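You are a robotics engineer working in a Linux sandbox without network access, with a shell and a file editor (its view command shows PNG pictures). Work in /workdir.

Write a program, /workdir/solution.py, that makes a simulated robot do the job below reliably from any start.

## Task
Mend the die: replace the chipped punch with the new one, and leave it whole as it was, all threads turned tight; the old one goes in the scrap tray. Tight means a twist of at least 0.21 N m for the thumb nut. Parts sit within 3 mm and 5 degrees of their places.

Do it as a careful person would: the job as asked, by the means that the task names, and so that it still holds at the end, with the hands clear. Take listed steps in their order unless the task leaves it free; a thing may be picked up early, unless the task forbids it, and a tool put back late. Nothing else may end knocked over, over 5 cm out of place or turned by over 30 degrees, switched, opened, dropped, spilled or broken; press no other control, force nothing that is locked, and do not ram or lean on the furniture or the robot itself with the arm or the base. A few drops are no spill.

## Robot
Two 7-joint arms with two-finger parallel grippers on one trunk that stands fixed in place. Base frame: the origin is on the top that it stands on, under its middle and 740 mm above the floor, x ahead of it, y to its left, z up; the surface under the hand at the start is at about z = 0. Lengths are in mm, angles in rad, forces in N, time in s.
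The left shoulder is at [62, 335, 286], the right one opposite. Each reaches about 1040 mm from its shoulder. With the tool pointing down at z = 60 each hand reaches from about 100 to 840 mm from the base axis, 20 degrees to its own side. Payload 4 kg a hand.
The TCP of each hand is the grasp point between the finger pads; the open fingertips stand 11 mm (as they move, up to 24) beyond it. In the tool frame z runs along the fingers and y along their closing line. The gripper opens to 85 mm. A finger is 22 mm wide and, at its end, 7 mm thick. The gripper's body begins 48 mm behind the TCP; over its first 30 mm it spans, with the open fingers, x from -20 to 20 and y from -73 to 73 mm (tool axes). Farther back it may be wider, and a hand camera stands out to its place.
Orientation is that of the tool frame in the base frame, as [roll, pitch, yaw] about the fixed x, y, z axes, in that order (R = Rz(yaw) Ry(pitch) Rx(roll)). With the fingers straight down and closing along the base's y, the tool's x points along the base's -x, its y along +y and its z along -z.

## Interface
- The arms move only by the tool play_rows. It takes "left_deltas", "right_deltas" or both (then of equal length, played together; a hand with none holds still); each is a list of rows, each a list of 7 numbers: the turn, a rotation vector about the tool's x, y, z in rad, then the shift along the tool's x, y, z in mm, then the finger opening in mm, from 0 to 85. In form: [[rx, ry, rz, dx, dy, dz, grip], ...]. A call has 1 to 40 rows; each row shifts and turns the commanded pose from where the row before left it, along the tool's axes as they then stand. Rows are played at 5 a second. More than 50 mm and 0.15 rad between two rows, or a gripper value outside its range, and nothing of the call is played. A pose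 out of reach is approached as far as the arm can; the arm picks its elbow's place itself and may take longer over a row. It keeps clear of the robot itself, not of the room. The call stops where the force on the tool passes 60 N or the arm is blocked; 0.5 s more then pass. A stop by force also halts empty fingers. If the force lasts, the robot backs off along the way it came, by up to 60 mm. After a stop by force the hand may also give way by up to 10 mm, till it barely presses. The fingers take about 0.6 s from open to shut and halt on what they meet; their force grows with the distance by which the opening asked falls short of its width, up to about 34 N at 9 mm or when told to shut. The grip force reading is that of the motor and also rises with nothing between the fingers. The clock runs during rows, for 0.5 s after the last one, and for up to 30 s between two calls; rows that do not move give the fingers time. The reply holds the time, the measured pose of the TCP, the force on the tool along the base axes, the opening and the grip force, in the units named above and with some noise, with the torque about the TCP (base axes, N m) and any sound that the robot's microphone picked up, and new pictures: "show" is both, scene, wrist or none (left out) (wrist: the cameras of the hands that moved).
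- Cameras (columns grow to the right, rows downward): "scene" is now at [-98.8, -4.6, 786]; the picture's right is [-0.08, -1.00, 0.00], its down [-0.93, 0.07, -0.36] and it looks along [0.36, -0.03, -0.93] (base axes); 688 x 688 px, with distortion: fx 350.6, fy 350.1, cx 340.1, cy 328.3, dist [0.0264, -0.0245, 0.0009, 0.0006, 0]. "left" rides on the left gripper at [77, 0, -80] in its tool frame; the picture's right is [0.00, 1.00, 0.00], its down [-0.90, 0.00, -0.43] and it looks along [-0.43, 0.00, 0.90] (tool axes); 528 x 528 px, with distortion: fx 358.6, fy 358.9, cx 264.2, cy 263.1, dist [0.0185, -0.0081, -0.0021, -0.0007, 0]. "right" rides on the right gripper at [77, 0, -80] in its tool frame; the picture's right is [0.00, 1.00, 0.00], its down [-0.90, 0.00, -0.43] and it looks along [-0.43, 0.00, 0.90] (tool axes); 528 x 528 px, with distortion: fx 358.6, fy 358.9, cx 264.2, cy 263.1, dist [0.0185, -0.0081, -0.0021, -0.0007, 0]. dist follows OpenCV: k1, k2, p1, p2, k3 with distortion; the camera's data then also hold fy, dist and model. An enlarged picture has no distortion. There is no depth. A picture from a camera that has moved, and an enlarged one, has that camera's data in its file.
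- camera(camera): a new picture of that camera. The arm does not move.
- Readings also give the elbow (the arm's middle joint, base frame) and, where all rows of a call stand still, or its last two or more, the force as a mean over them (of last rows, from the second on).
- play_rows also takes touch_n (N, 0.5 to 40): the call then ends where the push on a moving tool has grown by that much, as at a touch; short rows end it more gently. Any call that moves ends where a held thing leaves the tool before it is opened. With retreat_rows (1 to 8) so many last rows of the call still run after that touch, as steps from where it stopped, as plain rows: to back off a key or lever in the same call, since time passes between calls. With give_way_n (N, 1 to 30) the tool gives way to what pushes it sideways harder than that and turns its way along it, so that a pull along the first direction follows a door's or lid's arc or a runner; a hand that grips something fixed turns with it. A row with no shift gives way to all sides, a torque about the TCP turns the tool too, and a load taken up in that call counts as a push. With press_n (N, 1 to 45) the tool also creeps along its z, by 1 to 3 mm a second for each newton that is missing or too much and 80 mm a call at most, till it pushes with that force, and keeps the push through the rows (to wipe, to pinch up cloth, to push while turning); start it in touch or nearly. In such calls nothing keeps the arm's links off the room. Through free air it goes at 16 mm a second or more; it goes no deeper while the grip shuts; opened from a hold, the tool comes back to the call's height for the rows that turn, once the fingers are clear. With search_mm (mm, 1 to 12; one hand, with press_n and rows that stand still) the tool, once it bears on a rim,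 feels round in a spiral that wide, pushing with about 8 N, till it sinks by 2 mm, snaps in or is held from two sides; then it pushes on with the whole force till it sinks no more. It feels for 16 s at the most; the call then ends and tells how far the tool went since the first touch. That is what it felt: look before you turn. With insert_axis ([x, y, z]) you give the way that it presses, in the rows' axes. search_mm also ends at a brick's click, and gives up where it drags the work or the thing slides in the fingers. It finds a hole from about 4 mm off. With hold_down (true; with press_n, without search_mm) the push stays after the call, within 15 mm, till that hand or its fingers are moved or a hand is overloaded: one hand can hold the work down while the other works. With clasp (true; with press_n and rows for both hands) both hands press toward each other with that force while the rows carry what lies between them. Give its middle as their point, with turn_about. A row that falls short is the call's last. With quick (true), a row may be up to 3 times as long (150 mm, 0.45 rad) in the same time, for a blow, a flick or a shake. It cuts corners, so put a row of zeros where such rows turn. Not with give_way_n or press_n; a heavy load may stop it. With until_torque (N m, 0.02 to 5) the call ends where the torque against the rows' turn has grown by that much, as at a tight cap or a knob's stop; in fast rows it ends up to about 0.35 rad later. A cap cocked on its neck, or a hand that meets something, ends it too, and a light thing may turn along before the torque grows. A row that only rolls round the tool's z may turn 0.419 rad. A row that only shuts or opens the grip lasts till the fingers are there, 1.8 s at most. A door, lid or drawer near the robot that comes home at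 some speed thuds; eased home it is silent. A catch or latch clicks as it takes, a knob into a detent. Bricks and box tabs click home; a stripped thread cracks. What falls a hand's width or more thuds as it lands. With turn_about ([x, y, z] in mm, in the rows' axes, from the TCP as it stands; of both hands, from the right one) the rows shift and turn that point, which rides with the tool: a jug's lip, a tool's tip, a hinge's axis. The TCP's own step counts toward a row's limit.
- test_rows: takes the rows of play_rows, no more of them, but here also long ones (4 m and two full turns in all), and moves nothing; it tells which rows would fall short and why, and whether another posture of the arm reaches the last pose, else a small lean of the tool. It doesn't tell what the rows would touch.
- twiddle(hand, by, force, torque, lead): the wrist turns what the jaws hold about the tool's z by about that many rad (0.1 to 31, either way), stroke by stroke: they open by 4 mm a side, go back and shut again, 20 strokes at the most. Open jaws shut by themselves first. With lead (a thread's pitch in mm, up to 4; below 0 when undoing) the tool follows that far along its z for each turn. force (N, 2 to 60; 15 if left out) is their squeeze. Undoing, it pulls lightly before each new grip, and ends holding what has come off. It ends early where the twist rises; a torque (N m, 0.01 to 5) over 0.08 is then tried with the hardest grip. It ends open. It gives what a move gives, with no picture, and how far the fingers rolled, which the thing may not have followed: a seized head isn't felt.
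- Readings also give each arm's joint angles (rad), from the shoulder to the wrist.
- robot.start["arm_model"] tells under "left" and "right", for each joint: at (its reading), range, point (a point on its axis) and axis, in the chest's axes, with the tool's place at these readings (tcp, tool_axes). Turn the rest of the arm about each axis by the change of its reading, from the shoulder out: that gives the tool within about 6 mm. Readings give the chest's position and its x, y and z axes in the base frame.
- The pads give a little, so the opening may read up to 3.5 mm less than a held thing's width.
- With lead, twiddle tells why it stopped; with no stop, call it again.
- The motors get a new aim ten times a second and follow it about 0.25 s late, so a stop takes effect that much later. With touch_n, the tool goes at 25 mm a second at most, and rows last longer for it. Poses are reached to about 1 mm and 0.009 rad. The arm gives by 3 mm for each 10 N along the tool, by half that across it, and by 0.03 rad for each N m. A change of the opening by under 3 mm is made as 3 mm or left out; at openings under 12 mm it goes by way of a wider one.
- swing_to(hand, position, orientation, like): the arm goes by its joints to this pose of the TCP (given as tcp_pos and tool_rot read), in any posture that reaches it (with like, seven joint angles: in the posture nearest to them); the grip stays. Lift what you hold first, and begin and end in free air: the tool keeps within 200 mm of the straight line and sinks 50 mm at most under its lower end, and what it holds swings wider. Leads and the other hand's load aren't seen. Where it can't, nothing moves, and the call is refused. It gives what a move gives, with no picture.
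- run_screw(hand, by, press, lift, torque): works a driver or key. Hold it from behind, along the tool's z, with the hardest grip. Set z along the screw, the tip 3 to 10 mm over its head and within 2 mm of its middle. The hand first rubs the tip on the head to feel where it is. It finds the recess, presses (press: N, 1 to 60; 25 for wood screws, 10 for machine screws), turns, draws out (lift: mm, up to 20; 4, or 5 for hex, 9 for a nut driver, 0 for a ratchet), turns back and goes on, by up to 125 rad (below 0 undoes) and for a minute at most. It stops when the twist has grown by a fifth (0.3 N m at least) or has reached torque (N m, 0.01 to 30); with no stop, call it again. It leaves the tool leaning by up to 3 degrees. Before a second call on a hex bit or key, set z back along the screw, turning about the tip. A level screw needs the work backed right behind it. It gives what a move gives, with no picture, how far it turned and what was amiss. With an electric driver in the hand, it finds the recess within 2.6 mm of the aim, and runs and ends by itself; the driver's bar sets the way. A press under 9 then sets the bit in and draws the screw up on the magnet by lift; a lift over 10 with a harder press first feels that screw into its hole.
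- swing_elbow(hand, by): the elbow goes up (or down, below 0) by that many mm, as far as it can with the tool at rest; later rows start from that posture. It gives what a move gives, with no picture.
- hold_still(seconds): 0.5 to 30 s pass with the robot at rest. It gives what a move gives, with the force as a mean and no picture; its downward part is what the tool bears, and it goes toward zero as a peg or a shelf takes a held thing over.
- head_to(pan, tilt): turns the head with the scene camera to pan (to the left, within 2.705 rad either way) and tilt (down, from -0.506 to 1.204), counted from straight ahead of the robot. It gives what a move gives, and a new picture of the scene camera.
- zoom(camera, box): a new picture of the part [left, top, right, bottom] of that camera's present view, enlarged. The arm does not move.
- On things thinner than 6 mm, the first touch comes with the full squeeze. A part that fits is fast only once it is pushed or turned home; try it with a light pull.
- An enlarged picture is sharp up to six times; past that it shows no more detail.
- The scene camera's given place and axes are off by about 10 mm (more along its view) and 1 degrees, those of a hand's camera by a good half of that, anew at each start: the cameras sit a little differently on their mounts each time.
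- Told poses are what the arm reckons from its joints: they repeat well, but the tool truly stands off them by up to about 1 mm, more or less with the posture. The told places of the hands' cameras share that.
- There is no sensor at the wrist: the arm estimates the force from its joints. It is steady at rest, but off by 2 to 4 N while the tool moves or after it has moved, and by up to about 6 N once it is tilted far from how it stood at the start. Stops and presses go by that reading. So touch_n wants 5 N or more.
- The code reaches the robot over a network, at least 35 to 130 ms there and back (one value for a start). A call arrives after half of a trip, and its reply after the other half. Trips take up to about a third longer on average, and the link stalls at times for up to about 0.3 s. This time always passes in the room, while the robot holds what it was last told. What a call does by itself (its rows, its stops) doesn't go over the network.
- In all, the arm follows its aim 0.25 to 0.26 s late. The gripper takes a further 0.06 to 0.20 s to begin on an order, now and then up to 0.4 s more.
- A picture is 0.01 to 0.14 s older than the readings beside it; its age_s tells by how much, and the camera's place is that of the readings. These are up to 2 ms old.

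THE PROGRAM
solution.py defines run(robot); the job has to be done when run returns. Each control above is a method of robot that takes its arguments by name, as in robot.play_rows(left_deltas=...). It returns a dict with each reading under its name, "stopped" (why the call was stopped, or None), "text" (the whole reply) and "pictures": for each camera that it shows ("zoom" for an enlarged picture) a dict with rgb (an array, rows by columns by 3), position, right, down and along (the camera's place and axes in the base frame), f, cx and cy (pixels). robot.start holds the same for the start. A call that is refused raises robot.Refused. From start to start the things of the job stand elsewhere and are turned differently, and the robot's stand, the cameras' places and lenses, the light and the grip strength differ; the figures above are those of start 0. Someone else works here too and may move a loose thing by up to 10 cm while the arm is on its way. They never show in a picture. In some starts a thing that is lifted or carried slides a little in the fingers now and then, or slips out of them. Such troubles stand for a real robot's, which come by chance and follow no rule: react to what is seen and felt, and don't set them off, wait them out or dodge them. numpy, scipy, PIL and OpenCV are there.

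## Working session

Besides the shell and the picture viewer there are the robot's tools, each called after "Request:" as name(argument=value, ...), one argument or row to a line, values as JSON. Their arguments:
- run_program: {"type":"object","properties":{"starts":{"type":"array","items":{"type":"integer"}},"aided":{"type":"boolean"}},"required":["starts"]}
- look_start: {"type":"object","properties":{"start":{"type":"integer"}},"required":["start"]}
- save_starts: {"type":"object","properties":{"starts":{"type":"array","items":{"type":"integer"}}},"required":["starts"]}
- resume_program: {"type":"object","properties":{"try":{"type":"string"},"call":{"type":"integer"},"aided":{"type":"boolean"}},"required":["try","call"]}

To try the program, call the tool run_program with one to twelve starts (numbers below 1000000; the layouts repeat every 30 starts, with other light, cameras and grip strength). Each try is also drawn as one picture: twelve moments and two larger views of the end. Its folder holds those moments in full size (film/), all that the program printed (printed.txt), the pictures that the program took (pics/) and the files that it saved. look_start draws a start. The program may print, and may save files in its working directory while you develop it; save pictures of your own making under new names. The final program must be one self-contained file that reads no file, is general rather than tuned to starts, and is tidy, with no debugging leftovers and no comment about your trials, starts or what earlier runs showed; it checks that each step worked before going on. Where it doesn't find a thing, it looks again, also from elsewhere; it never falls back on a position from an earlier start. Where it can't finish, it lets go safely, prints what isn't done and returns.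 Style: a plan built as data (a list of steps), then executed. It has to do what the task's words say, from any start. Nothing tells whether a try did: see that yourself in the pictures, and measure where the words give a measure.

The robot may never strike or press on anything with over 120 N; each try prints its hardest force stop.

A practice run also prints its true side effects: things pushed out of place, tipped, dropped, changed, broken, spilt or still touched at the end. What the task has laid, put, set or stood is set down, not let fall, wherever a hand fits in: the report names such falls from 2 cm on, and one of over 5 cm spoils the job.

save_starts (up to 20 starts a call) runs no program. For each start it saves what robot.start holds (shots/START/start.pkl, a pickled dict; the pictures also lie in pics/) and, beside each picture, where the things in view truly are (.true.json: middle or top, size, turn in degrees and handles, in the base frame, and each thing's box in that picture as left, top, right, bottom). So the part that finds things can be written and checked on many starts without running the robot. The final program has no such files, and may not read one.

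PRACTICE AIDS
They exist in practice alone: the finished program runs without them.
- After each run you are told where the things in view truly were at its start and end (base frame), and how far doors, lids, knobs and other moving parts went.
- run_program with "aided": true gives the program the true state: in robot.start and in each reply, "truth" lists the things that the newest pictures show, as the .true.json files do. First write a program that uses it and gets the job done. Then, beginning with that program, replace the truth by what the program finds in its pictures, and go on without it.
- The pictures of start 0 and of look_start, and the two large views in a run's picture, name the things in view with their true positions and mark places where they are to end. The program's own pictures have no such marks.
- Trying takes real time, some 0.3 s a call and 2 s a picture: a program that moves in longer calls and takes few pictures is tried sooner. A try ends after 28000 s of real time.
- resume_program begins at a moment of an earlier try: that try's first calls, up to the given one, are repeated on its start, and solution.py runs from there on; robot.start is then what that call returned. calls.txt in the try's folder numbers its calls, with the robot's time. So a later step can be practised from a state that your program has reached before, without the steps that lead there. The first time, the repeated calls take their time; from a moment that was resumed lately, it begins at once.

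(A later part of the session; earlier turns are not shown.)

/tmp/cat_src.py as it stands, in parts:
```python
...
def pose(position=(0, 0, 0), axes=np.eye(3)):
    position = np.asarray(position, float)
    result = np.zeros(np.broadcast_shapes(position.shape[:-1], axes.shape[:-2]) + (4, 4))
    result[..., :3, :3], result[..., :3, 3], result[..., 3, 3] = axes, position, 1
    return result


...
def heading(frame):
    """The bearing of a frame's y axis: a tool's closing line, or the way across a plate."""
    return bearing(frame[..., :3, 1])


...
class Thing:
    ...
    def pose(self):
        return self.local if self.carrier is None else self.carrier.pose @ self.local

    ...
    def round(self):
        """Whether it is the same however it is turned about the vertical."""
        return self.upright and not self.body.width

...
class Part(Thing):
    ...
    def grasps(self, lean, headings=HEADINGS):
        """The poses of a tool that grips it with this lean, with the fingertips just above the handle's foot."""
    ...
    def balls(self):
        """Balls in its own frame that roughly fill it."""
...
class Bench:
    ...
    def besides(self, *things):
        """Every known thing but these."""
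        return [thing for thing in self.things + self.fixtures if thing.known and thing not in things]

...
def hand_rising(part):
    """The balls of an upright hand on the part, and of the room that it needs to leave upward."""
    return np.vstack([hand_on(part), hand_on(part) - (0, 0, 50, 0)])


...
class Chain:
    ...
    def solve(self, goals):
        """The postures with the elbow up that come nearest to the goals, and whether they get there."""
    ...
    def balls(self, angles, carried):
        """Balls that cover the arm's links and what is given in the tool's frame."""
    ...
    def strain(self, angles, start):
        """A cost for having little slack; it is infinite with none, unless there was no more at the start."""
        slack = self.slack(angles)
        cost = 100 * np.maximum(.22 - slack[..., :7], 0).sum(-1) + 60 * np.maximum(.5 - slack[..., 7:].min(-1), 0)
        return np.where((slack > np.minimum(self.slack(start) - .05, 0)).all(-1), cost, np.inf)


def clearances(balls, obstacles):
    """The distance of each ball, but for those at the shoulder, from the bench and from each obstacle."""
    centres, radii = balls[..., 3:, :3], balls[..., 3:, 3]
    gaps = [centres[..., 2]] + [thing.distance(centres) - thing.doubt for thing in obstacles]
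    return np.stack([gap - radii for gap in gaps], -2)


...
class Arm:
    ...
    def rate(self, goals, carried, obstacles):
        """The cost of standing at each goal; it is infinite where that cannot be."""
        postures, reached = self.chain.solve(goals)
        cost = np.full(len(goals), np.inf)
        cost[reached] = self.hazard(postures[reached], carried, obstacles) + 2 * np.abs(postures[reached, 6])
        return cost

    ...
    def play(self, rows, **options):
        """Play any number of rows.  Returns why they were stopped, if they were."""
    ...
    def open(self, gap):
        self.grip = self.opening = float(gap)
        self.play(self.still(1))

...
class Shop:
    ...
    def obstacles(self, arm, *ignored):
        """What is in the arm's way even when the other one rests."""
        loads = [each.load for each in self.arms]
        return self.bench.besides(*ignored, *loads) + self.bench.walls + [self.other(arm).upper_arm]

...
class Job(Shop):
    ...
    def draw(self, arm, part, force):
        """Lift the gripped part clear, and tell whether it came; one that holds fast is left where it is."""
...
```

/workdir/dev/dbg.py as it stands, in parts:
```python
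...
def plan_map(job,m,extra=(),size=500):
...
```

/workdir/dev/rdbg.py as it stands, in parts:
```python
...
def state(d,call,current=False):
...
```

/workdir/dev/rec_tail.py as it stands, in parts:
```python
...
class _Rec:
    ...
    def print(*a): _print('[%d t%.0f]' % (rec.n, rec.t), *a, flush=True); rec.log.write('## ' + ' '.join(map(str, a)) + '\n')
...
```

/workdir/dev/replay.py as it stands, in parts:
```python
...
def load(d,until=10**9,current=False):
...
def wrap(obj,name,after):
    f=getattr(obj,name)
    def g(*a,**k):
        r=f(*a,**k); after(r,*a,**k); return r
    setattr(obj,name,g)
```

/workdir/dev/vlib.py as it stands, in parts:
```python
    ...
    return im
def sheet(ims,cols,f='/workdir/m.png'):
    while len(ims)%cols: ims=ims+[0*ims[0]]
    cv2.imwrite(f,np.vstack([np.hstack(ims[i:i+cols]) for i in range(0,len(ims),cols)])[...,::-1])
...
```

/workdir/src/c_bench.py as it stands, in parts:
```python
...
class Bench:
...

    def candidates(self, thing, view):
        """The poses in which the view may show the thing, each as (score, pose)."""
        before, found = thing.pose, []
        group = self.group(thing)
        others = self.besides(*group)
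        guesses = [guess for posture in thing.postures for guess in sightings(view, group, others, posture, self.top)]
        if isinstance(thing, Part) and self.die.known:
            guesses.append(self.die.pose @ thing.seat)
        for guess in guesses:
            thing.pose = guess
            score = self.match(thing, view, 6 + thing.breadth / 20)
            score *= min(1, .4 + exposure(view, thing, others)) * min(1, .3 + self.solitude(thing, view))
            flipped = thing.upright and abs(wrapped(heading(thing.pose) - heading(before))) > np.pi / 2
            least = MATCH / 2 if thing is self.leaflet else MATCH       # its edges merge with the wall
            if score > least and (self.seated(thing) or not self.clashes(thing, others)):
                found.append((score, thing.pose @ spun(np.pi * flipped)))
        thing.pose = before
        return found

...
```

Request:
run_program(
  starts=[131,164,122,133,143,138,141,145,120,126,127,139],
  aided=true,
)

```text
start 131: the program ran to its end; ended at 1382 s after 828 calls; force stops 0; side effects: none; picture: runs/020_start131/film.png
truly, at the start (base frame, mm): die base middle [124.0, -71.0, 57.0], turned 96.0 degrees; punch plate middle [124.0, -71.0, 65.0], turned 96.0 degrees; punch middle [62.0, 50.0, 22.0], turned -178.0 degrees; backing plate middle [124.0, -71.0, 79.0], turned 96.0 degrees; shank plate middle [124.0, -71.0, 106.0], turned 96.0 degrees; thumb nut middle [129.0, -122.0, 105.0], turned 96.0 degrees; thumb nut middle [119.0, -19.0, 105.0], turned 96.0 degrees; scrap tray top [188.0, 144.0, 4.0], turned 159.0 degrees; scrap tray middle [188.0, 144.0, 13.0], turned 159.0 degrees
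truly, at the end (base frame, mm): die base middle [124.0, -71.0, 57.0], turned 95.0 degrees; die spring middle [129.0, -122.0, 40.0], turned 95.0 degrees; punch plate middle [124.0, -71.0, 65.0], turned 95.0 degrees; backing plate middle [124.0, -70.0, 79.0], turned 95.0 degrees; shank plate middle [124.0, -70.0, 106.0], turned 95.0 degrees; thumb nut middle [129.0, -122.0, 105.0], turned 169.0 degrees; thumb nut middle [119.0, -19.0, 105.0], turned -127.0 degrees; chipped punch middle [190.0, 142.0, 26.0], turned 130.0 degrees; scrap tray top [188.0, 144.0, 4.0], turned 159.0 degrees
[0 t0] look round
[10 t23] take stock of the bench
[35 t69] find the scrap tray
[35 t69] find the new punch
[54 t90] unscrew the first nut
[140 t265] unscrew the second nut
[228 t441] lift off the shank plate
[263 t484] lift off the backing plate
[301 t532] put the chipped punch in the scrap tray
[331 t573] put in the new punch
[390 t668] put back the backing plate
[445 t755] put back the shank plate
[476 t794] screw the first nut on tight
[664 t1094] screw the second nut on tight
[823 t1371] take the hands away
[828 t1382] The die is mended.

start 164: the program ran to its end; ended at 1547 s after 1016 calls; force stops 0; side effects: none; picture: runs/020_start164/film.png
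truly, at the start (base frame, mm): die base middle [21.0, -149.0, 57.0], turned 98.0 degrees; punch plate middle [21.0, -149.0, 65.0], turned 98.0 degrees; punch middle [-14.0, 156.0, 6.0], turned -55.0 degrees; backing plate middle [21.0, -149.0, 79.0], turned 98.0 degrees; shank plate middle [21.0, -149.0, 106.0], turned 98.0 degrees; thumb nut middle [29.0, -200.0, 105.0], turned 98.0 degrees; thumb nut middle [14.0, -97.0, 105.0], turned 98.0 degrees; scrap tray top [185.0, -70.0, 4.0], turned -96.0 degrees
truly, at the end (base frame, mm): die base middle [21.0, -149.0, 57.0], turned 98.0 degrees; punch plate middle [21.0, -150.0, 65.0], turned 98.0 degrees; backing plate middle [21.0, -149.0, 79.0], turned 98.0 degrees; shank plate middle [21.0, -149.0, 106.0], turned 98.0 degrees; thumb nut middle [29.0, -201.0, 105.0], turned -25.0 degrees; thumb nut middle [14.0, -98.0, 105.0], turned -37.0 degrees; chipped punch middle [186.0, -72.0, 26.0], turned 115.0 degrees; scrap tray top [185.0, -70.0, 4.0], turned -96.0 degrees
[0 t0] look round
[11 t24] take stock of the bench
[35 t69] find the scrap tray
[35 t69] find the new punch
[56 t98] unscrew the first nut
[154 t276] unscrew the second nut
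[335 t540] lift off the shank plate
[370 t585] lift off the backing plate
[410 t644] put the chipped punch in the scrap tray
[442 t691] put in the new punch
[509 t797] put back the backing plate
[546 t855] put back the shank plate
[580 t900] screw the first nut on tight
[727 t1143] screw the second nut on tight
[1010 t1534] take the hands away
[1016 t1546] The die is mended.

start 122: the program ran to its end; ended at 1747 s after 1203 calls; force stops 0; side effects: none; picture: runs/020_start122/film.png
truly, at the start (base frame, mm): die base middle [62.0, -154.0, 57.0], turned 67.0 degrees; punch plate middle [62.0, -154.0, 65.0], turned 67.0 degrees; punch middle [238.0, -82.0, 22.0], turned -140.0 degrees; backing plate middle [62.0, -154.0, 79.0], turned 67.0 degrees; shank plate middle [62.0, -154.0, 106.0], turned 67.0 degrees; thumb nut middle [42.0, -202.0, 105.0], turned 67.0 degrees; thumb nut middle [82.0, -106.0, 105.0], turned 67.0 degrees; scrap tray top [127.0, 150.0, 4.0], turned 100.0 degrees
truly, at the end (base frame, mm): die base middle [62.0, -153.0, 57.0], turned 67.0 degrees; punch plate middle [62.0, -153.0, 65.0], turned 67.0 degrees; backing plate middle [62.0, -153.0, 79.0], turned 67.0 degrees; shank plate middle [62.0, -153.0, 106.0], turned 67.0 degrees; thumb nut middle [42.0, -201.0, 105.0], turned 70.0 degrees; thumb nut middle [82.0, -106.0, 105.0], turned 160.0 degrees; chipped punch middle [132.0, 128.0, 26.0], turned -64.0 degrees; scrap tray top [127.0, 150.0, 4.0], turned 100.0 degrees
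[0 t0] look round
[11 t24] take stock of the bench
[35 t70] find the scrap tray
[35 t70] find the new punch
[54 t91] unscrew the first nut
[332 t453] unscrew the second nut
[423 t634] lift off the shank plate
[458 t678] lift off the backing plate
[495 t728] put the chipped punch in the scrap tray
[526 t782] put in the new punch
[554 t820] put back the backing plate
[619 t923] put back the shank plate
[669 t999] screw the first nut on tight
[1048 t1465] screw the second nut on tight
[1197 t1733] take the hands away
[1203 t1747] The die is mended.

start 133: the program ran to its end; ended at 1347 s after 795 calls; force stops 0; side effects: none; picture: runs/020_start133/film.png
truly, at the start (base frame, mm): die base middle [231.0, -60.0, 57.0], turned 98.0 degrees; die spring middle [238.0, -112.0, 40.0], turned 98.0 degrees; punch plate middle [231.0, -60.0, 65.0], turned 98.0 degrees; punch middle [66.0, -126.0, 22.0], turned -57.0 degrees; backing plate middle [231.0, -60.0, 79.0], turned 98.0 degrees; shank plate middle [231.0, -60.0, 106.0], turned 98.0 degrees; thumb nut middle [238.0, -112.0, 105.0], turned 98.0 degrees; thumb nut middle [224.0, -9.0, 105.0], turned 98.0 degrees; scrap tray top [129.0, 176.0, 4.0], turned 79.0 degrees; scrap tray middle [129.0, 176.0, 13.0], turned 79.0 degrees
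truly, at the end (base frame, mm): die base middle [231.0, -60.0, 57.0], turned 97.0 degrees; punch plate middle [231.0, -60.0, 65.0], turned 98.0 degrees; backing plate middle [231.0, -60.0, 79.0], turned 98.0 degrees; shank plate middle [231.0, -61.0, 106.0], turned 98.0 degrees; thumb nut middle [238.0, -112.0, 105.0], turned 170.0 degrees; thumb nut middle [225.0, -9.0, 105.0], turned 121.0 degrees; chipped punch middle [130.0, 179.0, 26.0], turned 80.0 degrees; scrap tray top [129.0, 176.0, 4.0], turned 79.0 degrees
[0 t0] look round
[10 t24] take stock of the bench
[34 t67] find the scrap tray
[34 t67] find the new punch
[53 t89] unscrew the first nut
[145 t271] unscrew the second nut
[239 t456] lift off the shank plate
[273 t497] lift off the backing plate
[310 t553] put the chipped punch in the scrap tray
[367 t646] put in the new punch
[404 t705] put back the backing plate
[442 t758] put back the shank plate
[475 t799] screw the first nut on tight
[627 t1060] screw the second nut on tight
[791 t1339] take the hands away
[795 t1347] The die is mended.

start 143: the program ran to its end; ended at 434 s after 285 calls; force stops 0; side effects: none; picture: runs/020_start143/film.png
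truly, at the start (base frame, mm): die base middle [107.0, -149.0, 57.0], turned 80.0 degrees; punch plate middle [107.0, -149.0, 65.0], turned 80.0 degrees; punch middle [39.0, 192.0, 22.0], turned -33.0 degrees; backing plate middle [107.0, -149.0, 79.0], turned 80.0 degrees; shank plate middle [107.0, -149.0, 106.0], turned 80.0 degrees; thumb nut middle [97.0, -200.0, 105.0], turned 80.0 degrees; thumb nut middle [116.0, -98.0, 105.0], turned 80.0 degrees; scrap tray top [211.0, 98.0, 4.0], turned 127.0 degrees
truly, at the end (base frame, mm): die base middle [107.0, -148.0, 57.0], turned 80.0 degrees; punch plate middle [107.0, -148.0, 65.0], turned 80.0 degrees; punch middle [39.0, 192.0, 22.0], turned -33.0 degrees; backing plate middle [107.0, -148.0, 79.0], turned 80.0 degrees; shank plate middle [107.0, -148.0, 106.0], turned 80.0 degrees; thumb nut middle [239.0, -141.0, 8.0], turned -38.0 degrees; thumb nut middle [116.0, -97.0, 105.0], turned 80.0 degrees; scrap tray top [211.0, 98.0, 4.0], turned 127.0 degrees
[0 t0] look round
[10 t23] take stock of the bench
[40 t76] find the scrap tray
[40 t76] find the new punch
[60 t104] unscrew the first nut
[276 t415] unscrew the second nut
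[276 t415]   neither hand gets at the second nut
[277 t420]   neither hand gets at the second nut
[277 t420]   neither hand gets at the second nut
[283 t430]   neither hand gets at the second nut
[283 t430]   neither hand gets at the second nut
[283 t430]   neither hand gets at the second nut
[283 t430]   neither hand gets at the second nut
[284 t430]   neither hand gets at the second nut
[284 t430]   neither hand gets at the second nut
[284 t430]   neither hand gets at the second nut
[284 t430]   neither hand gets at the second nut
[285 t430]   neither hand gets at the second nut
[285 t430] Not done: unscrew the second nut; lift off the shank plate; lift off the backing plate; put the chipped punch in the scrap tray; put in the new punch; put back the backing plate; put back the shank plate; screw the first nut on tight; screw the second nut on tight; take the hands away.

start 138: the program ran to its end; ended at 1331 s after 800 calls; force stops 0; side effects: none; picture: runs/020_start138/film.png
truly, at the start (base frame, mm): die base middle [151.0, -51.0, 57.0], turned 124.0 degrees; punch plate middle [151.0, -51.0, 65.0], turned 124.0 degrees; punch middle [49.0, -206.0, 22.0], turned 138.0 degrees; backing plate middle [151.0, -51.0, 79.0], turned 124.0 degrees; shank plate middle [151.0, -51.0, 106.0], turned 124.0 degrees; thumb nut middle [180.0, -94.0, 105.0], turned 124.0 degrees; thumb nut middle [122.0, -8.0, 105.0], turned 124.0 degrees; scrap tray top [203.0, 188.0, 4.0], turned 66.0 degrees
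truly, at the end (base frame, mm): die base middle [151.0, -51.0, 57.0], turned 123.0 degrees; die spring middle [180.0, -95.0, 40.0], turned 124.0 degrees; punch plate middle [151.0, -52.0, 65.0], turned 123.0 degrees; backing plate middle [151.0, -52.0, 79.0], turned 123.0 degrees; shank plate middle [151.0, -51.0, 106.0], turned 123.0 degrees; thumb nut middle [180.0, -95.0, 105.0], turned -78.0 degrees; thumb nut middle [122.0, -8.0, 105.0], turned -105.0 degrees; chipped punch middle [204.0, 192.0, 26.0], turned 81.0 degrees; scrap tray top [203.0, 188.0, 4.0], turned 66.0 degrees
[0 t0] look round
[14 t28] take stock of the bench
[39 t73] find the scrap tray
[39 t73] find the new punch
[58 t92] unscrew the first nut
[146 t270] unscrew the second nut
[247 t450] lift off the shank plate
[285 t496] lift off the backing plate
[321 t547] put the chipped punch in the scrap tray
[377 t636] put in the new punch
[418 t704] put back the backing plate
[451 t752] put back the shank plate
[485 t795] screw the first nut on tight
[492 t804]   the first nut has moved
[644 t1066] screw the second nut on tight
[794 t1318] take the hands away
[800 t1331] The die is mended.

start 141: the program ran to its end; ended at 1380 s after 794 calls; force stops 0; side effects: none; picture: runs/020_start141/film.png
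truly, at the start (base frame, mm): die base middle [150.0, -70.0, 57.0], turned 84.0 degrees; punch plate middle [150.0, -70.0, 65.0], turned 84.0 degrees; punch middle [112.0, 49.0, 22.0], turned -27.0 degrees; backing plate middle [150.0, -70.0, 79.0], turned 84.0 degrees; shank plate middle [150.0, -70.0, 106.0], turned 84.0 degrees; thumb nut middle [145.0, -121.0, 105.0], turned 84.0 degrees; thumb nut middle [155.0, -18.0, 105.0], turned 84.0 degrees; scrap tray top [192.0, 198.0, 4.0], turned 87.0 degrees; scrap tray middle [192.0, 198.0, 13.0], turned 87.0 degrees
truly, at the end (base frame, mm): die base middle [151.0, -69.0, 57.0], turned 85.0 degrees; die spring middle [147.0, -121.0, 40.0], turned 85.0 degrees; punch plate middle [151.0, -69.0, 65.0], turned 85.0 degrees; backing plate middle [151.0, -69.0, 79.0], turned 85.0 degrees; shank plate middle [151.0, -69.0, 106.0], turned 85.0 degrees; thumb nut middle [147.0, -121.0, 105.0], turned 178.0 degrees; thumb nut middle [156.0, -18.0, 105.0], turned 126.0 degrees; chipped punch middle [193.0, 201.0, 26.0], turned 87.0 degrees; scrap tray top [192.0, 198.0, 4.0], turned 87.0 degrees
[0 t0] look round
[10 t23] take stock of the bench
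[26 t55]   the views from the left hand do not agree
[48 t102] find the scrap tray
[48 t102] find the new punch
[67 t122] unscrew the first nut
[160 t306] unscrew the second nut
[248 t486] lift off the shank plate
[283 t529] lift off the backing plate
[318 t575] put the chipped punch in the scrap tray
[374 t667] put in the new punch
[400 t704] put back the backing plate
[443 t770] put back the shank plate
[461 t794]   the left arm was stopped: stopped in row 5 (left hand): the held thing left the tool; the commanded pose is now the measured one
[500 t840] screw the first nut on tight
[638 t1094] screw the second nut on tight
[790 t1371] take the hands away
[794 t1379] The die is mended.

start 145: the program ran to its end; ended at 1395 s after 870 calls; force stops 0; side effects: none; picture: runs/020_start145/film.png
truly, at the start (base frame, mm): die base middle [181.0, -169.0, 57.0], turned 69.0 degrees; punch plate middle [181.0, -169.0, 65.0], turned 69.0 degrees; punch middle [109.0, -25.0, 22.0], turned -57.0 degrees; backing plate middle [181.0, -169.0, 79.0], turned 69.0 degrees; shank plate middle [181.0, -169.0, 106.0], turned 69.0 degrees; thumb nut middle [163.0, -217.0, 105.0], turned 69.0 degrees; thumb nut middle [200.0, -120.0, 105.0], turned 69.0 degrees; scrap tray top [144.0, 96.0, 4.0], turned 111.0 degrees
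truly, at the end (base frame, mm): die base middle [182.0, -169.0, 57.0], turned 69.0 degrees; die spring middle [163.0, -217.0, 40.0], turned 69.0 degrees; punch plate middle [182.0, -169.0, 65.0], turned 69.0 degrees; backing plate middle [182.0, -169.0, 79.0], turned 69.0 degrees; shank plate middle [182.0, -168.0, 106.0], turned 69.0 degrees; thumb nut middle [163.0, -217.0, 105.0], turned -102.0 degrees; thumb nut middle [200.0, -120.0, 105.0], turned 155.0 degrees; chipped punch middle [153.0, 76.0, 26.0], turned 95.0 degrees; scrap tray top [144.0, 96.0, 4.0], turned 111.0 degrees
[0 t0] look round
[11 t24] take stock of the bench
[36 t71] find the scrap tray
[36 t71] find the new punch
[55 t93] unscrew the first nut
[178 t300] unscrew the second nut
[269 t480] lift off the shank plate
[304 t527] lift off the backing plate
[338 t576] put the chipped punch in the scrap tray
[371 t620] put in the new punch
[397 t662] put back the backing plate
[430 t707] put back the shank plate
[469 t765] screw the first nut on tight
[663 t1054] screw the second nut on tight
[866 t1386] take the hands away
[870 t1394] The die is mended.

start 120: the program ran to its end; ended at 1352 s after 774 calls; force stops 0; side effects: none; picture: runs/020_start120/film.png
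truly, at the start (base frame, mm): die base middle [202.0, 14.0, 57.0], turned -140.0 degrees; punch plate middle [202.0, 14.0, 65.0], turned -140.0 degrees; punch middle [230.0, -116.0, 22.0], turned 126.0 degrees; backing plate middle [202.0, 14.0, 79.0], turned -140.0 degrees; shank plate middle [202.0, 14.0, 106.0], turned -140.0 degrees; thumb nut middle [242.0, 47.0, 105.0], turned -140.0 degrees; thumb nut middle [162.0, -19.0, 105.0], turned -140.0 degrees; scrap tray top [123.0, -172.0, 4.0], turned -17.0 degrees; leaflet middle [510.0, -52.0, 133.0], turned -104.0 degrees
truly, at the end (base frame, mm): die base middle [202.0, 14.0, 57.0], turned -140.0 degrees; die spring middle [162.0, -19.0, 40.0], turned -140.0 degrees; punch plate middle [202.0, 14.0, 65.0], turned -140.0 degrees; punch middle [202.0, 14.0, 62.0], turned 46.0 degrees; backing plate middle [202.0, 14.0, 79.0], turned -140.0 degrees; shank plate middle [202.0, 14.0, 106.0], turned -140.0 degrees; thumb nut middle [242.0, 47.0, 105.0], turned -145.0 degrees; thumb nut middle [162.0, -19.0, 105.0], turned -86.0 degrees; chipped punch middle [123.0, -174.0, 26.0], turned -96.0 degrees; scrap tray top [123.0, -172.0, 4.0], turned -17.0 degrees
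[0 t0] look round
[10 t23] take stock of the bench
[36 t70] find the scrap tray
[36 t70] find the new punch
[55 t92] unscrew the first nut
[152 t281] unscrew the second nut
[244 t466] lift off the shank plate
[278 t510] lift off the backing plate
[312 t556] put the chipped punch in the scrap tray
[369 t656] put in the new punch
[399 t700] put back the backing plate
[431 t745] put back the shank plate
[472 t807] screw the first nut on tight
[621 t1078] screw the second nut on tight
[769 t1342] take the hands away
[774 t1352] The die is mended.

start 126: the program ran to its end; ended at 1360 s after 805 calls; force stops 0; side effects: none; picture: runs/020_start126/film.png
truly, at the start (base frame, mm): die base middle [153.0, 3.0, 57.0], turned -131.0 degrees; punch plate middle [153.0, 3.0, 65.0], turned -131.0 degrees; punch middle [163.0, -212.0, 22.0], turned 81.0 degrees; backing plate middle [153.0, 3.0, 79.0], turned -131.0 degrees; shank plate middle [153.0, 3.0, 106.0], turned -131.0 degrees; thumb nut middle [187.0, 42.0, 105.0], turned -131.0 degrees; thumb nut middle [119.0, -36.0, 105.0], turned -131.0 degrees; scrap tray top [278.0, -211.0, 4.0], turned -96.0 degrees; leaflet middle [482.0, -206.0, 133.0], turned -89.0 degrees; scrap tray middle [278.0, -211.0, 13.0], turned -96.0 degrees
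truly, at the end (base frame, mm): die base middle [153.0, 4.0, 57.0], turned -131.0 degrees; die spring middle [187.0, 43.0, 40.0], turned -131.0 degrees; punch plate middle [153.0, 4.0, 65.0], turned -131.0 degrees; backing plate middle [153.0, 4.0, 79.0], turned -131.0 degrees; shank plate middle [153.0, 4.0, 106.0], turned -131.0 degrees; thumb nut middle [187.0, 43.0, 105.0], turned -155.0 degrees; thumb nut middle [118.0, -35.0, 105.0], turned -135.0 degrees; chipped punch middle [281.0, -214.0, 26.0], turned -66.0 degrees; scrap tray top [278.0, -211.0, 4.0], turned -96.0 degrees
[0 t0] look round
[13 t27] take stock of the bench
[40 t76] find the scrap tray
[40 t76] find the new punch
[58 t97] unscrew the first nut
[147 t275] unscrew the second nut
[248 t467] lift off the shank plate
[284 t513] lift off the backing plate
[318 t558] put the chipped punch in the scrap tray
[377 t658] put in the new punch
[407 t701] put back the backing plate
[451 t764] put back the shank plate
[484 t806] screw the first nut on tight
[644 t1077] screw the second nut on tight
[800 t1350] take the hands away
[805 t1360] The die is mended.

start 127: the program ran to its end; ended at 1561 s after 1057 calls; force stops 0; side effects: none; picture: runs/020_start127/film.png
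truly, at the start (base frame, mm): die base middle [219.0, -276.0, 57.0], turned -4.0 degrees; punch plate middle [219.0, -276.0, 65.0], turned -4.0 degrees; backing plate middle [219.0, -276.0, 79.0], turned -4.0 degrees; shank plate middle [219.0, -276.0, 106.0], turned -4.0 degrees; thumb nut middle [168.0, -272.0, 105.0], turned -4.0 degrees; thumb nut middle [271.0, -280.0, 105.0], turned -4.0 degrees; scrap tray top [341.0, -588.0, 4.0], turned -43.0 degrees; scrap tray middle [341.0, -588.0, 13.0], turned -43.0 degrees; leaflet middle [508.0, -89.0, 133.0], turned -62.0 degrees
truly, at the end (base frame, mm): die base middle [219.0, -276.0, 57.0], turned -4.0 degrees; die spring middle [168.0, -271.0, 40.0], turned -4.0 degrees; punch plate middle [219.0, -275.0, 65.0], turned -4.0 degrees; backing plate middle [219.0, -275.0, 79.0], turned -4.0 degrees; shank plate middle [219.0, -276.0, 106.0], turned -5.0 degrees; thumb nut middle [168.0, -272.0, 105.0], turned -108.0 degrees; thumb nut middle [271.0, -280.0, 105.0], turned 54.0 degrees; chipped punch middle [341.0, -588.0, 26.0], turned -44.0 degrees; scrap tray top [341.0, -588.0, 4.0], turned -43.0 degrees; leaflet middle [508.0, -89.0, 133.0], turned -62.0 degrees
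[0 t0] look round
[9 t22] take stock of the bench
[34 t74] find the scrap tray
[34 t74] find the new punch
[67 t108] unscrew the first nut
[258 t376] unscrew the second nut
[348 t553] lift off the shank plate
[386 t603] lift off the backing plate
[421 t652] put the chipped punch in the scrap tray
[482 t742] put in the new punch
[511 t782] put back the backing plate
[551 t837] put back the shank plate
[567 t862]   the left arm was stopped: stopped in row 5 (left hand): the held thing left the tool; the commanded pose is now the measured one
[607 t910] screw the first nut on tight
[899 t1286] screw the second nut on tight
[1053 t1552] take the hands away
[1057 t1561] The die is mended.

start 139: the program ran to its end; ended at 1553 s after 982 calls; force stops 0; side effects: none; picture: runs/020_start139/film.png
truly, at the start (base frame, mm): die base middle [149.0, -222.0, 57.0], turned -47.0 degrees; punch plate middle [149.0, -222.0, 65.0], turned -47.0 degrees; punch middle [397.0, -436.0, 22.0], turned 76.0 degrees; backing plate middle [149.0, -222.0, 79.0], turned -47.0 degrees; shank plate middle [149.0, -222.0, 106.0], turned -47.0 degrees; thumb nut middle [113.0, -184.0, 105.0], turned -47.0 degrees; thumb nut middle [185.0, -260.0, 105.0], turned -47.0 degrees; scrap tray top [252.0, -383.0, 4.0], turned 31.0 degrees; leaflet middle [302.0, -18.0, 133.0], turned -40.0 degrees; scrap tray middle [252.0, -383.0, 13.0], turned 31.0 degrees
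truly, at the end (base frame, mm): die base middle [149.0, -222.0, 57.0], turned -47.0 degrees; die spring middle [184.0, -260.0, 40.0], turned -47.0 degrees; punch plate middle [149.0, -222.0, 65.0], turned -47.0 degrees; backing plate middle [148.0, -222.0, 79.0], turned -47.0 degrees; shank plate middle [148.0, -222.0, 106.0], turned -47.0 degrees; thumb nut middle [113.0, -184.0, 105.0], turned -30.0 degrees; thumb nut middle [184.0, -260.0, 105.0], turned -125.0 degrees; chipped punch middle [251.0, -385.0, 26.0], turned -75.0 degrees; scrap tray top [252.0, -383.0, 4.0], turned 31.0 degrees; leaflet middle [302.0, -18.0, 133.0], turned -40.0 degrees
[0 t0] look round
[9 t23] take stock of the bench
[31 t63] find the scrap tray
[31 t63] find the new punch
[48 t80] unscrew the first nut
[184 t310] unscrew the second nut
[326 t548] lift off the shank plate
[368 t606] lift off the backing plate
[405 t662] put the chipped punch in the scrap tray
[438 t717]   the chipped punch does not go down
[452 t738] put in the new punch
[480 t781] put back the backing plate
[529 t860] put back the shank plate
[565 t915] screw the first nut on tight
[760 t1211] screw the second nut on tight
[979 t1544] take the hands away
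[982 t1552] The die is mended.
```

```bash
cd /workdir; cat dev/rdbg.py | cut -c1-240; cat dev/replay.py | cut -c1-240; cat dev/hist.py | cut -c1-240; ls runs/020_start143; du -sh runs
```

```text
"""exec; state(run, call) -> m (module), job at the first mishap at or after that call"""
exec(open('/workdir/dev/replay.py').read())
class Halt(BaseException): pass
def state(d,call,current=False):
    m,rb=load('/workdir/runs/'+d,current=current); box={}
    def pr(*a):
        if rb.n>=call: box['exc']=sys.exc_info(); print('halt',rb.n,*a); raise Halt
    m.print=pr
    try: play(m,rb)
    except Halt: pass
    del m.print
    src=open('/workdir/dev/dbg.py').read(); exec(src[src.index('def plan_map'):src.index('def until')]+src[src.index('def why'):src.index("if __name__=='__main__'")],m.__dict__)
    fr={}; tb=box['exc'][2] if box.get('exc') else None
    while tb: fr[tb.tb_frame.f_code.co_name]=tb.tb_frame.f_locals; tb=tb.tb_next
    return m,rb.job,rb,fr
def at(d,call,current=False):
    """state just before this call would be made"""
    m,rb=load('/workdir/runs/'+d,until=call-1,current=current); m.print=lambda *a:None; fr={}
    try: m.run(rb)
    except End:
        tb=sys.exc_info()[2]
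        while tb: fr[tb.tb_frame.f_code.co_name]=tb.tb_frame.f_locals; tb=tb.tb_next
    del m.print
    src=open('/workdir/dev/dbg.py').read(); exec(src[src.index('def plan_map'):src.index('def until')]+src[src.index('def why'):src.index("if __name__=='__main__'")],m.__dict__)
    return m,rb.job,rb,fr
"""usage: exec(open('dev/replay.py').read()); G,rb=load('runs/012_start1'); patch G; rb.play(until)"""
import sys,pickle,glob,os,re,time,numpy as np,cv2,copy
np.set_printoptions(precision=2,suppress=True,linewidth=200)
class Refused(Exception): pass
class End(BaseException): pass
def records(d):
    R=[]; f=open(d+'/rec.pkl','rb')
    while True:
        try: R.append(pickle.load(f))
        except EOFError: break
    files=sorted(glob.glob(d+'/pics/*.png'),key=lambda p:(int(os.path.basename(p).split('_')[0]),p)); i=0
    for name,k,r in R:
        if isinstance(r,dict):
            for c in sorted(r['pictures']):
                assert files[i].endswith(c+'.png'),(files[i],c); r['pictures'][c]['file']=files[i]; i+=1
    return R
def loaded(r):
    r=dict(r); P={}
    for c,p in r['pictures'].items():
        rgb=np.ascontiguousarray(cv2.imread(p['file'])[...,::-1]); assert int(rgb.sum())==p['rgb'][1]; P[c]={**p,'rgb':rgb}
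    r['pictures']=P; return r
class Replay:
    Refused=Refused
    def __init__(s,d,until=10**9):
        s.R=records(d); s.n=0; s.start=loaded(s.R[0][2]); s.until=until; s.truth={}; s.diverged=None
    def __getattr__(s,name):
        def call(**k):
            if s.n>=s.until or s.n+1>=len(s.R): raise End()
            nm,kk,r=s.R[s.n+1]
            if nm!=name: print('DIVERGED at',s.n+1,nm,name); raise End()
            s.n+=1
            if isinstance(r,str): raise Refused(r)
            s.truth=r.get('truth',s.truth); return loaded(r)
        return call
def load(d,until=10**9,current=False):
    src=''.join(open(f).read() for f in sorted(glob.glob('/workdir/src/[a-z]_*.py'))) if current else open(d+'/solution.py').read().split('# ---- DEV RECORDER')[0]
    import types; m=types.ModuleType('sol'); sys.modules['sol']=m; open('/tmp/replay_src.py','w').write(src); exec(compile(src,'/tmp/replay_src.py','exec'),m.__dict__)
    rb=Replay(d,until); m.print=lambda *a:print('[%d]'%rb.n,*a)
    v=open('/workdir/dev/vlib.py').read(); exec('import pickle,json\n'+v[v.index('def undist'):],m.__dict__)
    J=m.Job.__init__
    def init(s,r): J(s,r); rb.__dict__['job']=s
    m.Job.__init__=init
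    return m,rb
def play(m,rb):
    try: m.run(rb)
    except End: pass
def wrap(obj,name,after):
    f=getattr(obj,name)
    def g(*a,**k):
        r=f(*a,**k); after(r,*a,**k); return r
    setattr(obj,name,g)
"""usage: hist.py run name from to -> true places of a thing as they change"""
exec(open('/workdir/dev/replay.py').read())
R=records('runs/'+sys.argv[1]); last=None
for n in range(int(sys.argv[3]),int(sys.argv[4])):
    r=R[n][2]
    if isinstance(r,dict) and r['pictures']:
        s=[(t['centre'],t['yaw'],t['tilt']) for t in r['truth'] if t['name']==sys.argv[2] and 'centre' in t]
        if s!=last: print(n,s)
        last=s
calls.txt
film
film.png
log.txt
pics
printed.txt
rec.pkl
solution.py
4.6G	runs
```

View /workdir/runs/020_start143/film.png

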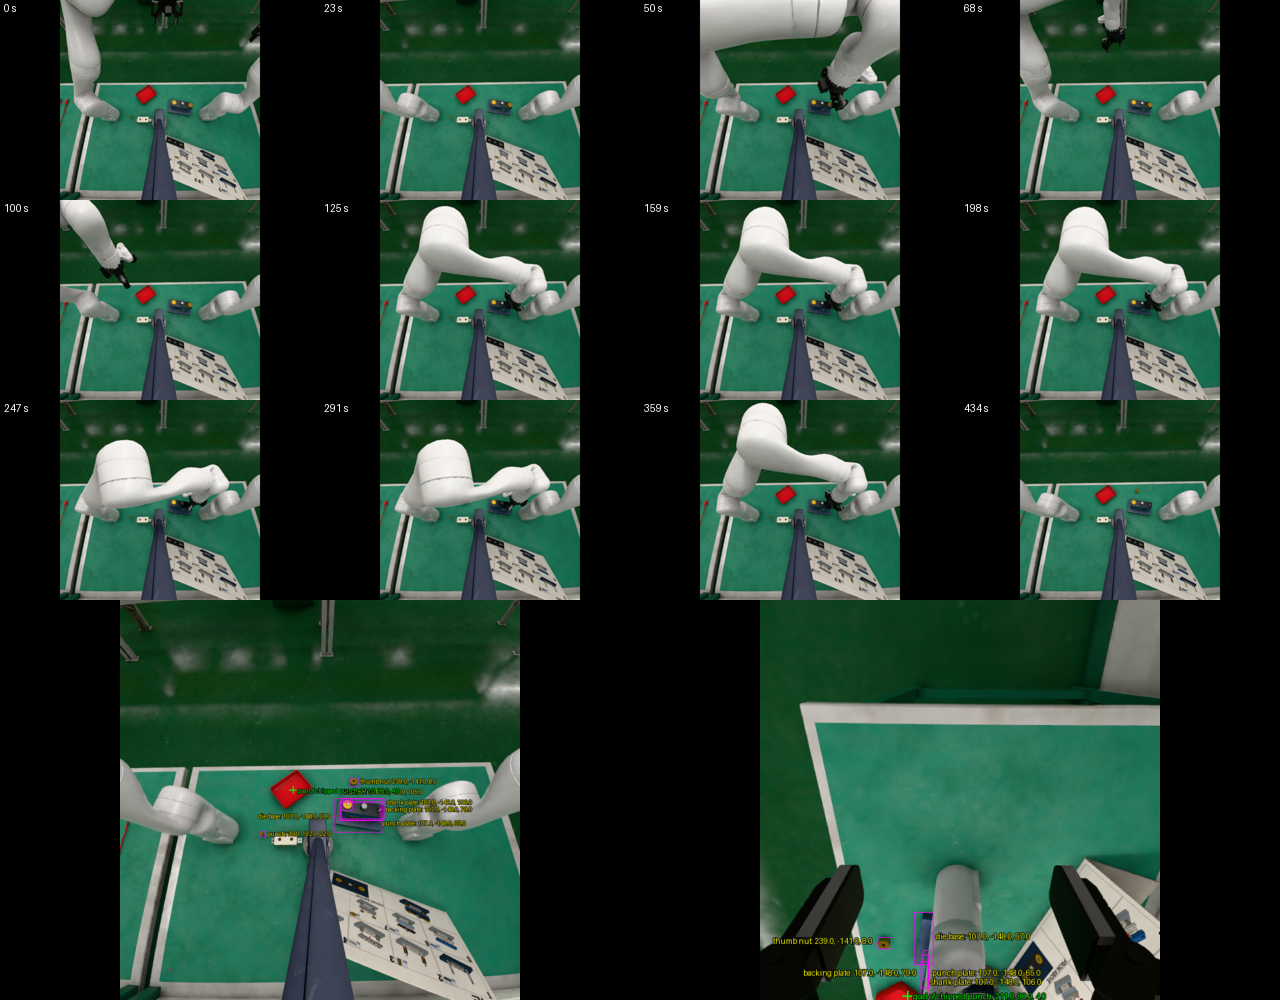

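```bash
cd /workdir; export OMP_NUM_THREADS=1 OPENBLAS_NUM_THREADS=1
cat > dev/d3.py <<'E'
exec(open('/workdir/dev/rdbg.py').read())
m,job,rb,fr=state('020_start143',276)
b=job.bench; nut=b.nuts[1]
for t in b.besides(): print(t.name,t.pose[:3,3],'doubt',t.doubt,'carrier',getattr(t.carrier,'name',None))
print([w.pose[:3,3] for w in b.walls])
for arm in job.arms:
    obs=job.obstacles(arm,nut); names=['bench']+[t.name for t in obs]
    g=nut.grasps(0.); q,ok=arm.chain.solve(g); out=[]
    c=arm.rate(g,m.hand_rising(nut),obs)
    for i in range(24):
        if not ok[i]: out.append('-'); continue
        gaps=m.clearances(arm.chain.balls(q[i],m.hand_rising(nut)),obs).min(-1)
        out.append('S' if np.isinf(arm.chain.strain(q[i],arm.angles)) else '%s%.0f'%(names[gaps.argmin()][:4],gaps.min()) if gaps.min()<0 else 'ok%.0f'%c[i])
    print(arm.name,arm.pose[:3,3],' '.join(out))
print(fr['reach_nut']['options'])
cv2.imwrite('m.png',m.plan_map(job,None)[...,::-1])
E
timeout 560 python3 dev/d3.py | cut -c1-300 | head -40; sed -n 270,290p runs/020_start143/calls.txt | cut -c1-200
```

```text
halt 276 unscrew the second nut
die [ 106.79 -148.1    -0.  ] doubt 1 carrier None
leaflet [-123.06 -101.18  132.5 ] doubt 10 carrier None
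scrap tray [211.48  97.49   0.  ] doubt 1 carrier None
rack [ 19.95 110.55   0.  ] doubt 1 carrier None
first nut [ 239.67 -139.72    0.  ] doubt 1 carrier None
second nut [116.27 -96.98  98.  ] doubt 0 carrier die
shank plate [ 106.79 -148.1    88.  ] doubt 0 carrier die
backing plate [ 106.79 -148.1    70.  ] doubt 0 carrier die
chipped punch [ 106.79 -148.1    40.  ] doubt 0 carrier die
new punch [ 39.15 191.97  -0.  ] doubt 1 carrier None
mast [0. 0. 0.] doubt 3 carrier None
pole [  5.   0. 102.] doubt 5 carrier None
column [  60.1 -330.     0. ] doubt 3 carrier None
column [ 60.1 330.    0. ] doubt 3 carrier None
[array([-403.64, -109.  ,    0.  ])]
left [ 239.8 -139.9   71.9] S S leaf-36 leaf-36 leaf-36 leaf-36 leaf-36 leaf-36 leaf-36 leaf-36 leaf-40 leaf-48 leaf-47 leaf-36 leaf-36 leaf-36 leaf-36 leaf-36 leaf-36 leaf-36 leaf-36 leaf-36 leaf-40 leaf-48
right [  59.2 -665.   386.1] leaf-47 leaf-36 leaf-36 leaf-36 leaf-36 leaf-36 leaf-36 leaf-36 leaf-36 leaf-36 leaf-40 S S leaf-36 leaf-36 leaf-36 leaf-36 leaf-36 leaf-36 leaf-36 leaf-36 leaf-36 leaf-40 leaf-48
270 407.4 s play_rows
271 408.4 s play_rows
272 409.5 s play_rows
273 411.9 s play_rows
274 413.1 s play_rows
275 415.0 s play_rows
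276 415.1 s zoom
277 420.0 s play_rows
278 422.7 s swing_to
279 425.3 s swing_to
280 427.9 s swing_to
281 430.3 s swing_to
282 430.4 s test_rows
283 430.5 s zoom
284 432.2 s zoom
285 433.9 s zoomTraceback (most recent call last):
  File "/workdir/dev/d3.py", line 15, in <module>
    print(fr['reach_nut']['options'])
          ~~^^^^^^^^^^^^^
KeyError: 'reach_nut'
```

```bash
cd /workdir; export OMP_NUM_THREADS=1 OPENBLAS_NUM_THREADS=1
cat > dev/d4.py <<'E'
exec(open('/workdir/dev/rdbg.py').read())
d=sys.argv[1]
m,rb=load('/workdir/runs/'+d,until=70); ims=[]
def after(r,self,thing,view):
    if thing.name=='leaflet':
        print(rb.n,'leaflet',thing.pose[:3,3],'heading %.0f'%np.degrees(m.heading(thing.pose)),[(round(s,2),p[:2,3].round(),round(np.degrees(m.heading(p)))) for s,p in r])
        for s,p in r[:3]:
            b=thing.local; thing.local=p; ims.append(cv2.putText(m.draw(view,[thing],self.besides(thing)),'%d %.2f'%(rb.n,s),(5,20),0,.7,(255,255,0),2)); thing.local=b
wrap(m.Bench,'candidates',after)
m.print=lambda *a:None
play(m,rb)
m.sheet([cv2.resize(i,(450,450)) for i in ims[:9]],3,'/workdir/m.png')
E
timeout 560 python3 dev/d4.py 020_start143 | cut -c1-300 | head -40; python3 -c "
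import pickle,numpy as np
L=pickle.load(open('dev/layouts.pkl','rb'))[23]; print(L['leaflet'].round(2))"
```

```text
2 leaflet [  0.    0.  132.5] heading 90 [(np.float64(0.34), array([-122.,  -98.]), -67), (np.float64(0.4), array([-168., -196.]), 150)]
10 leaflet [-167.77 -196.35  132.5 ] heading 150 [(np.float64(0.28), array([166.,  15.]), 159), (np.float64(0.36), array([-122.,  -99.]), -67)]
40 leaflet [-122.12  -98.7   132.5 ] heading -67 [(np.float64(0.29), array([-123., -101.]), -72)]
[[ 3.4000e-01 -4.3000e-01  8.4000e-01 -2.1592e+02]
 [ 9.4000e-01  1.5000e-01 -3.0000e-01 -1.8942e+02]
 [ 0.0000e+00  8.9000e-01  4.5000e-01  1.3250e+02]
 [ 0.0000e+00  0.0000e+00  0.0000e+00  1.0000e+00]]
```

View /workdir/m.png

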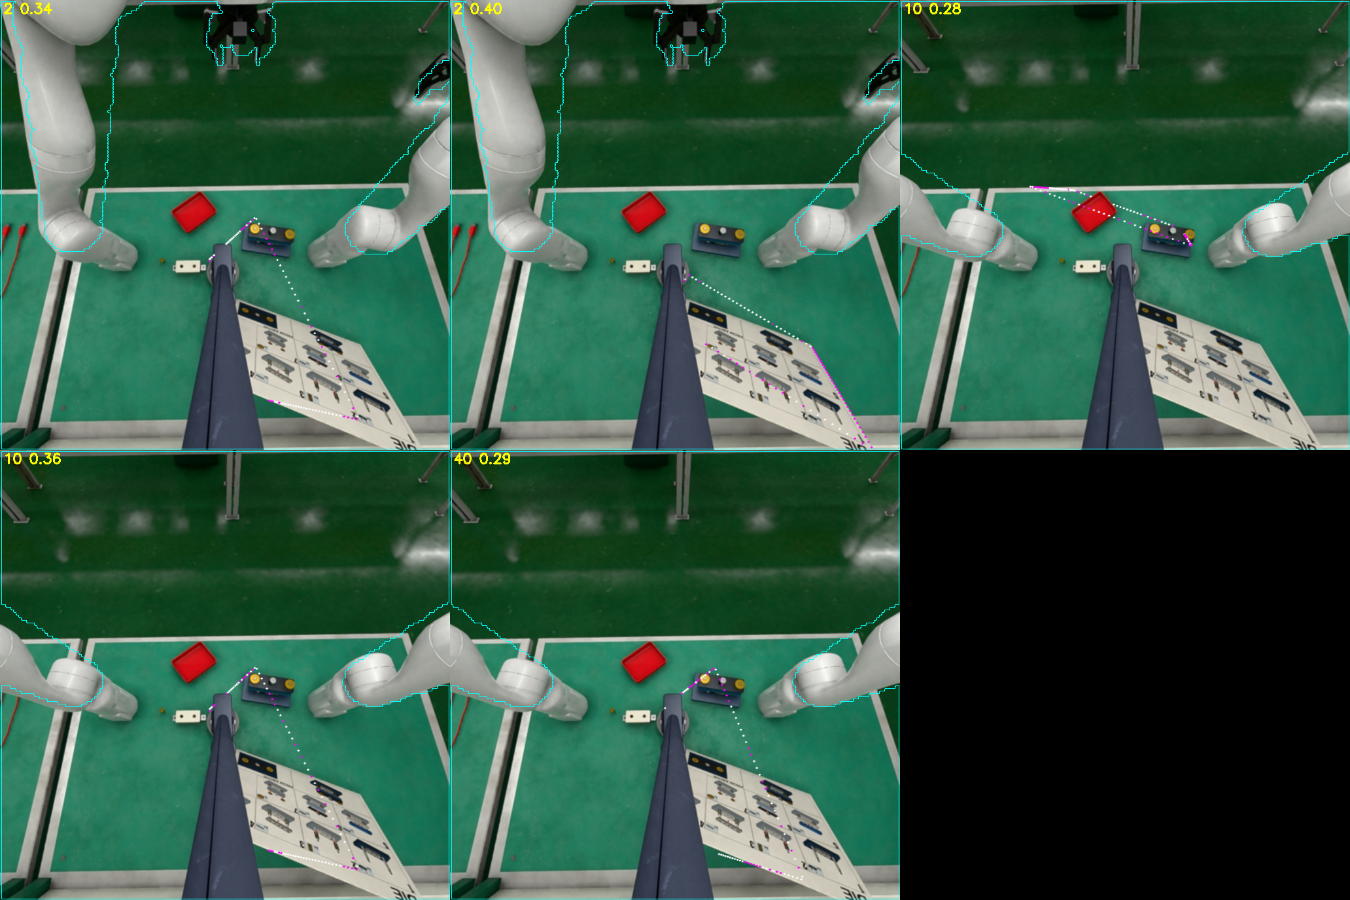

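```bash
cd /workdir; cat dev/harvest.py | cut -c1-240; cat dev/t8.py | cut -c1-240; ls runs | tr '\n' ' '; ls shots | wc -l; sed -n 14,26p src/b_vision.py
```

```text
"""harvest the views of a run with the beliefs before and after each: data/<run>.pkl"""
exec(open('/workdir/dev/replay.py').read())
def snap(b):
    return dict(things={t.name:dict(pose=t.pose.copy(),known=t.known,doubt=t.doubt,carrier=None if t.carrier is None else t.carrier.name) for t in b.things},
        top=None if b.top is None else(b.top.body.length,b.top.body.width,b.top.pose),walls=[w.pose for w in b.walls],columns=[f.pose[:3,3] for f in b.fixtures[2:4]])
for d in sys.argv[1:]:
    m,rb=load(d); m.print=lambda *a:None; out=[]
    def v(r,shop,cam,*a):
        fn=[]; f=sys._getframe(2); who=f.f_locals.get('thing',f.f_locals.get('part',f.f_locals.get('die')))
        while f and f.f_code.co_name!='perform': fn.append(f.f_code.co_name); f=f.f_back
        p=rb.R[rb.n][2]['pictures']['zoom']
        out.append(dict(n=rb.n,who=who and who.name,cam=cam.name,pic=p,corr=cam.correction.copy(),doubt=cam.doubt,balls=np.vstack([x.balls() for x in shop.arms]),fn='<'.join(fn),before=snap(shop.bench),truth=rb.truth,tool=cam.arm.pose if ca
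    wrap(m.Shop,'view',v)
    c=m.Link.call
    def call(s,*a,**k):
        if out and 'after' not in out[-1]: out[-1]['after']=snap(rb.job.bench)
        return c(s,*a,**k)
    m.Link.call=call
    play(m,rb); out[-1].setdefault('after',snap(rb.job.bench))
    pickle.dump(out,open('/workdir/data/'+os.path.basename(d)+'.pkl','wb')); print(d,len(out))
"""usage: t8.py least runs... : scores and errors of locate / check_hold views with the present code"""
exec(open('/workdir/dev/vlib.py').read())
import collections, multiprocessing as mp
NAME={'die':'die base','new punch':'punch','first nut':'thumb nut','second nut':'thumb nut'}
MID={'die':57,'new punch':22,'chipped punch':22,'first nut':7.5,'second nut':7.5,'shank plate':18.3,'backing plate':9,'scrap tray':13}
def err(t,truth):
    c=[x for x in truth if x['name']==NAME.get(t.name,t.name) and 'centre' in x]
    if not c or t.name not in MID: return None
    p=t.pose[:3,3]+MID[t.name]*t.pose[:3,2]; x=min(c,key=lambda x:norm(p-x['centre']))
    return norm(p[:2]-x['centre'][:2]),p[2]-x['centre'][2],np.degrees(np.arccos(min(1,t.pose[2,2])))-x['tilt']
def one(run):
    out=[]
    for e in dataset(run):
        fn=e['fn'].split('<')[0]
        if e['cam']=='scene' or not e['who'] or fn not in('locate','check_hold') or e['doubt']>2: continue
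        if fn=='locate' and 'strokes' in e['fn'] and e['n']%3: continue
        b=bench_of(e['before']); v=view_of(e); t=b[e['who']]; g=b.group(t); o=b.besides(*g); e0=err(t,e['truth'])
        if e0 is None or e0[0]>8+t.doubt: continue
        if fn=='check_hold': col='other'; sc=fit(v,[t],o,[6,0,8,0,.2,0],[2,1.5,1.5,.01,.04,.01],e['tool'][:3,:3],col)
        else: col=None; sc=b.match(t,v,6+max(v.doubt,t.doubt))
        er=err(t,e['truth']); c=colouring(v,g,o,col); im=None
        if sc<float(sys.argv[1]) or er[0]>2.6 or abs(er[1])>2.6 or abs(er[2])>3.5:
            im=cv2.resize(draw(v,g,o),(380,380))
            cv2.putText(im,'%s %d %s'%(run[-2:],e['n'],t.name),(5,16),0,.5,(255,255,0),1); cv2.putText(im,'%.2f c%.2f e%.1f %.1f %.0f'%(sc,c,*er),(5,34),0,.5,(255,255,0),1)
        out.append((fn,t.name.replace('first ','').replace('second ',''),sc,c,er,im))
    return out
R=sum(mp.Pool(2).map(one,sys.argv[2:],1),[]); S=collections.defaultdict(list)
for r in R: S[r[:2]].append((r[2],r[3],r[4][0],abs(r[4][1]),abs(r[4][2])))
for k,x in sorted(S.items()):
    x=np.array(x); print('%-28s%4d'%(' '.join(k),len(x)),'score',np.percentile(x[:,0],[0,2,50]),'col',np.percentile(x[:,1],[0,2,50]),'xy',np.percentile(x[:,2],[50,98,100]),'z',np.percentile(x[:,3],[50,100]),'tilt',np.percentile(x[:,4],[50,1
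ims=[r[5] for r in R if r[5] is not None]; print(len(ims))
if ims: sheet(ims[::1+len(ims)//21][:20],5)
002_start1 004_start0 005_start0 006_start0 007_start13 007_start21 007_start25 008_start0 008_start30 009_start30 010_start30 011_start0 012_start0 012_start1 012_start4 013_start2 014_start1 014_start14 014_start19 014_start2 014_start23 014_start4 015_start1 016_start33 016_start35 016_start36 016_start37 016_start38 016_start39 016_start42 016_start44 016_start48 016_start49 016_start55 016_start56 017_start40 017_start41 017_start45 017_start46 017_start47 017_start50 017_start52 017_start54 017_start57 017_start58 017_start59 017_start74 018_start104 018_start60 018_start63 018_start70 018_start71 018_start73 018_start75 018_start76 018_start78 018_start80 018_start81 018_start82 019_start101 019_start103 019_start108 019_start111 019_start113 019_start115 019_start134 019_start90 019_start91 019_start92 019_start93 019_start97 020_start120 020_start122 020_start126 020_start127 020_start131 020_start133 020_start138 020_start139 020_start141 020_start143 020_start145 020_start164 30
    bluish = (hue > 185) & (hue < 290)
    tests = dict(mat=green, other=~green,
                 gold=(hue > 25) & (hue < 65) & (sat > np.minimum(.34, 1.2 - val)) & (val > .15),
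                 red=((hue > 335) | (hue < 18)) & (sat > .45) & (val > .12),
                 blue=(hue > 190) & (hue < 235) & (sat > np.minimum(.68, 1.35 - val)) & (val > .12),
                 dark=(sat < .35) & (val < .62) | bluish & (sat > .2) | ~green & (val < .15),
                 steel=sat < .35, white=(sat < .34) & (val > .45))
    tests['black'] = tests['dark'] & ~tests['blue']
    return sum(tests[name].astype(np.uint16) << bit for bit, name in enumerate(COLOURS))


def camera_pose(picture):
    axes = np.column_stack([picture['right'], picture['down'], picture['along']])
```

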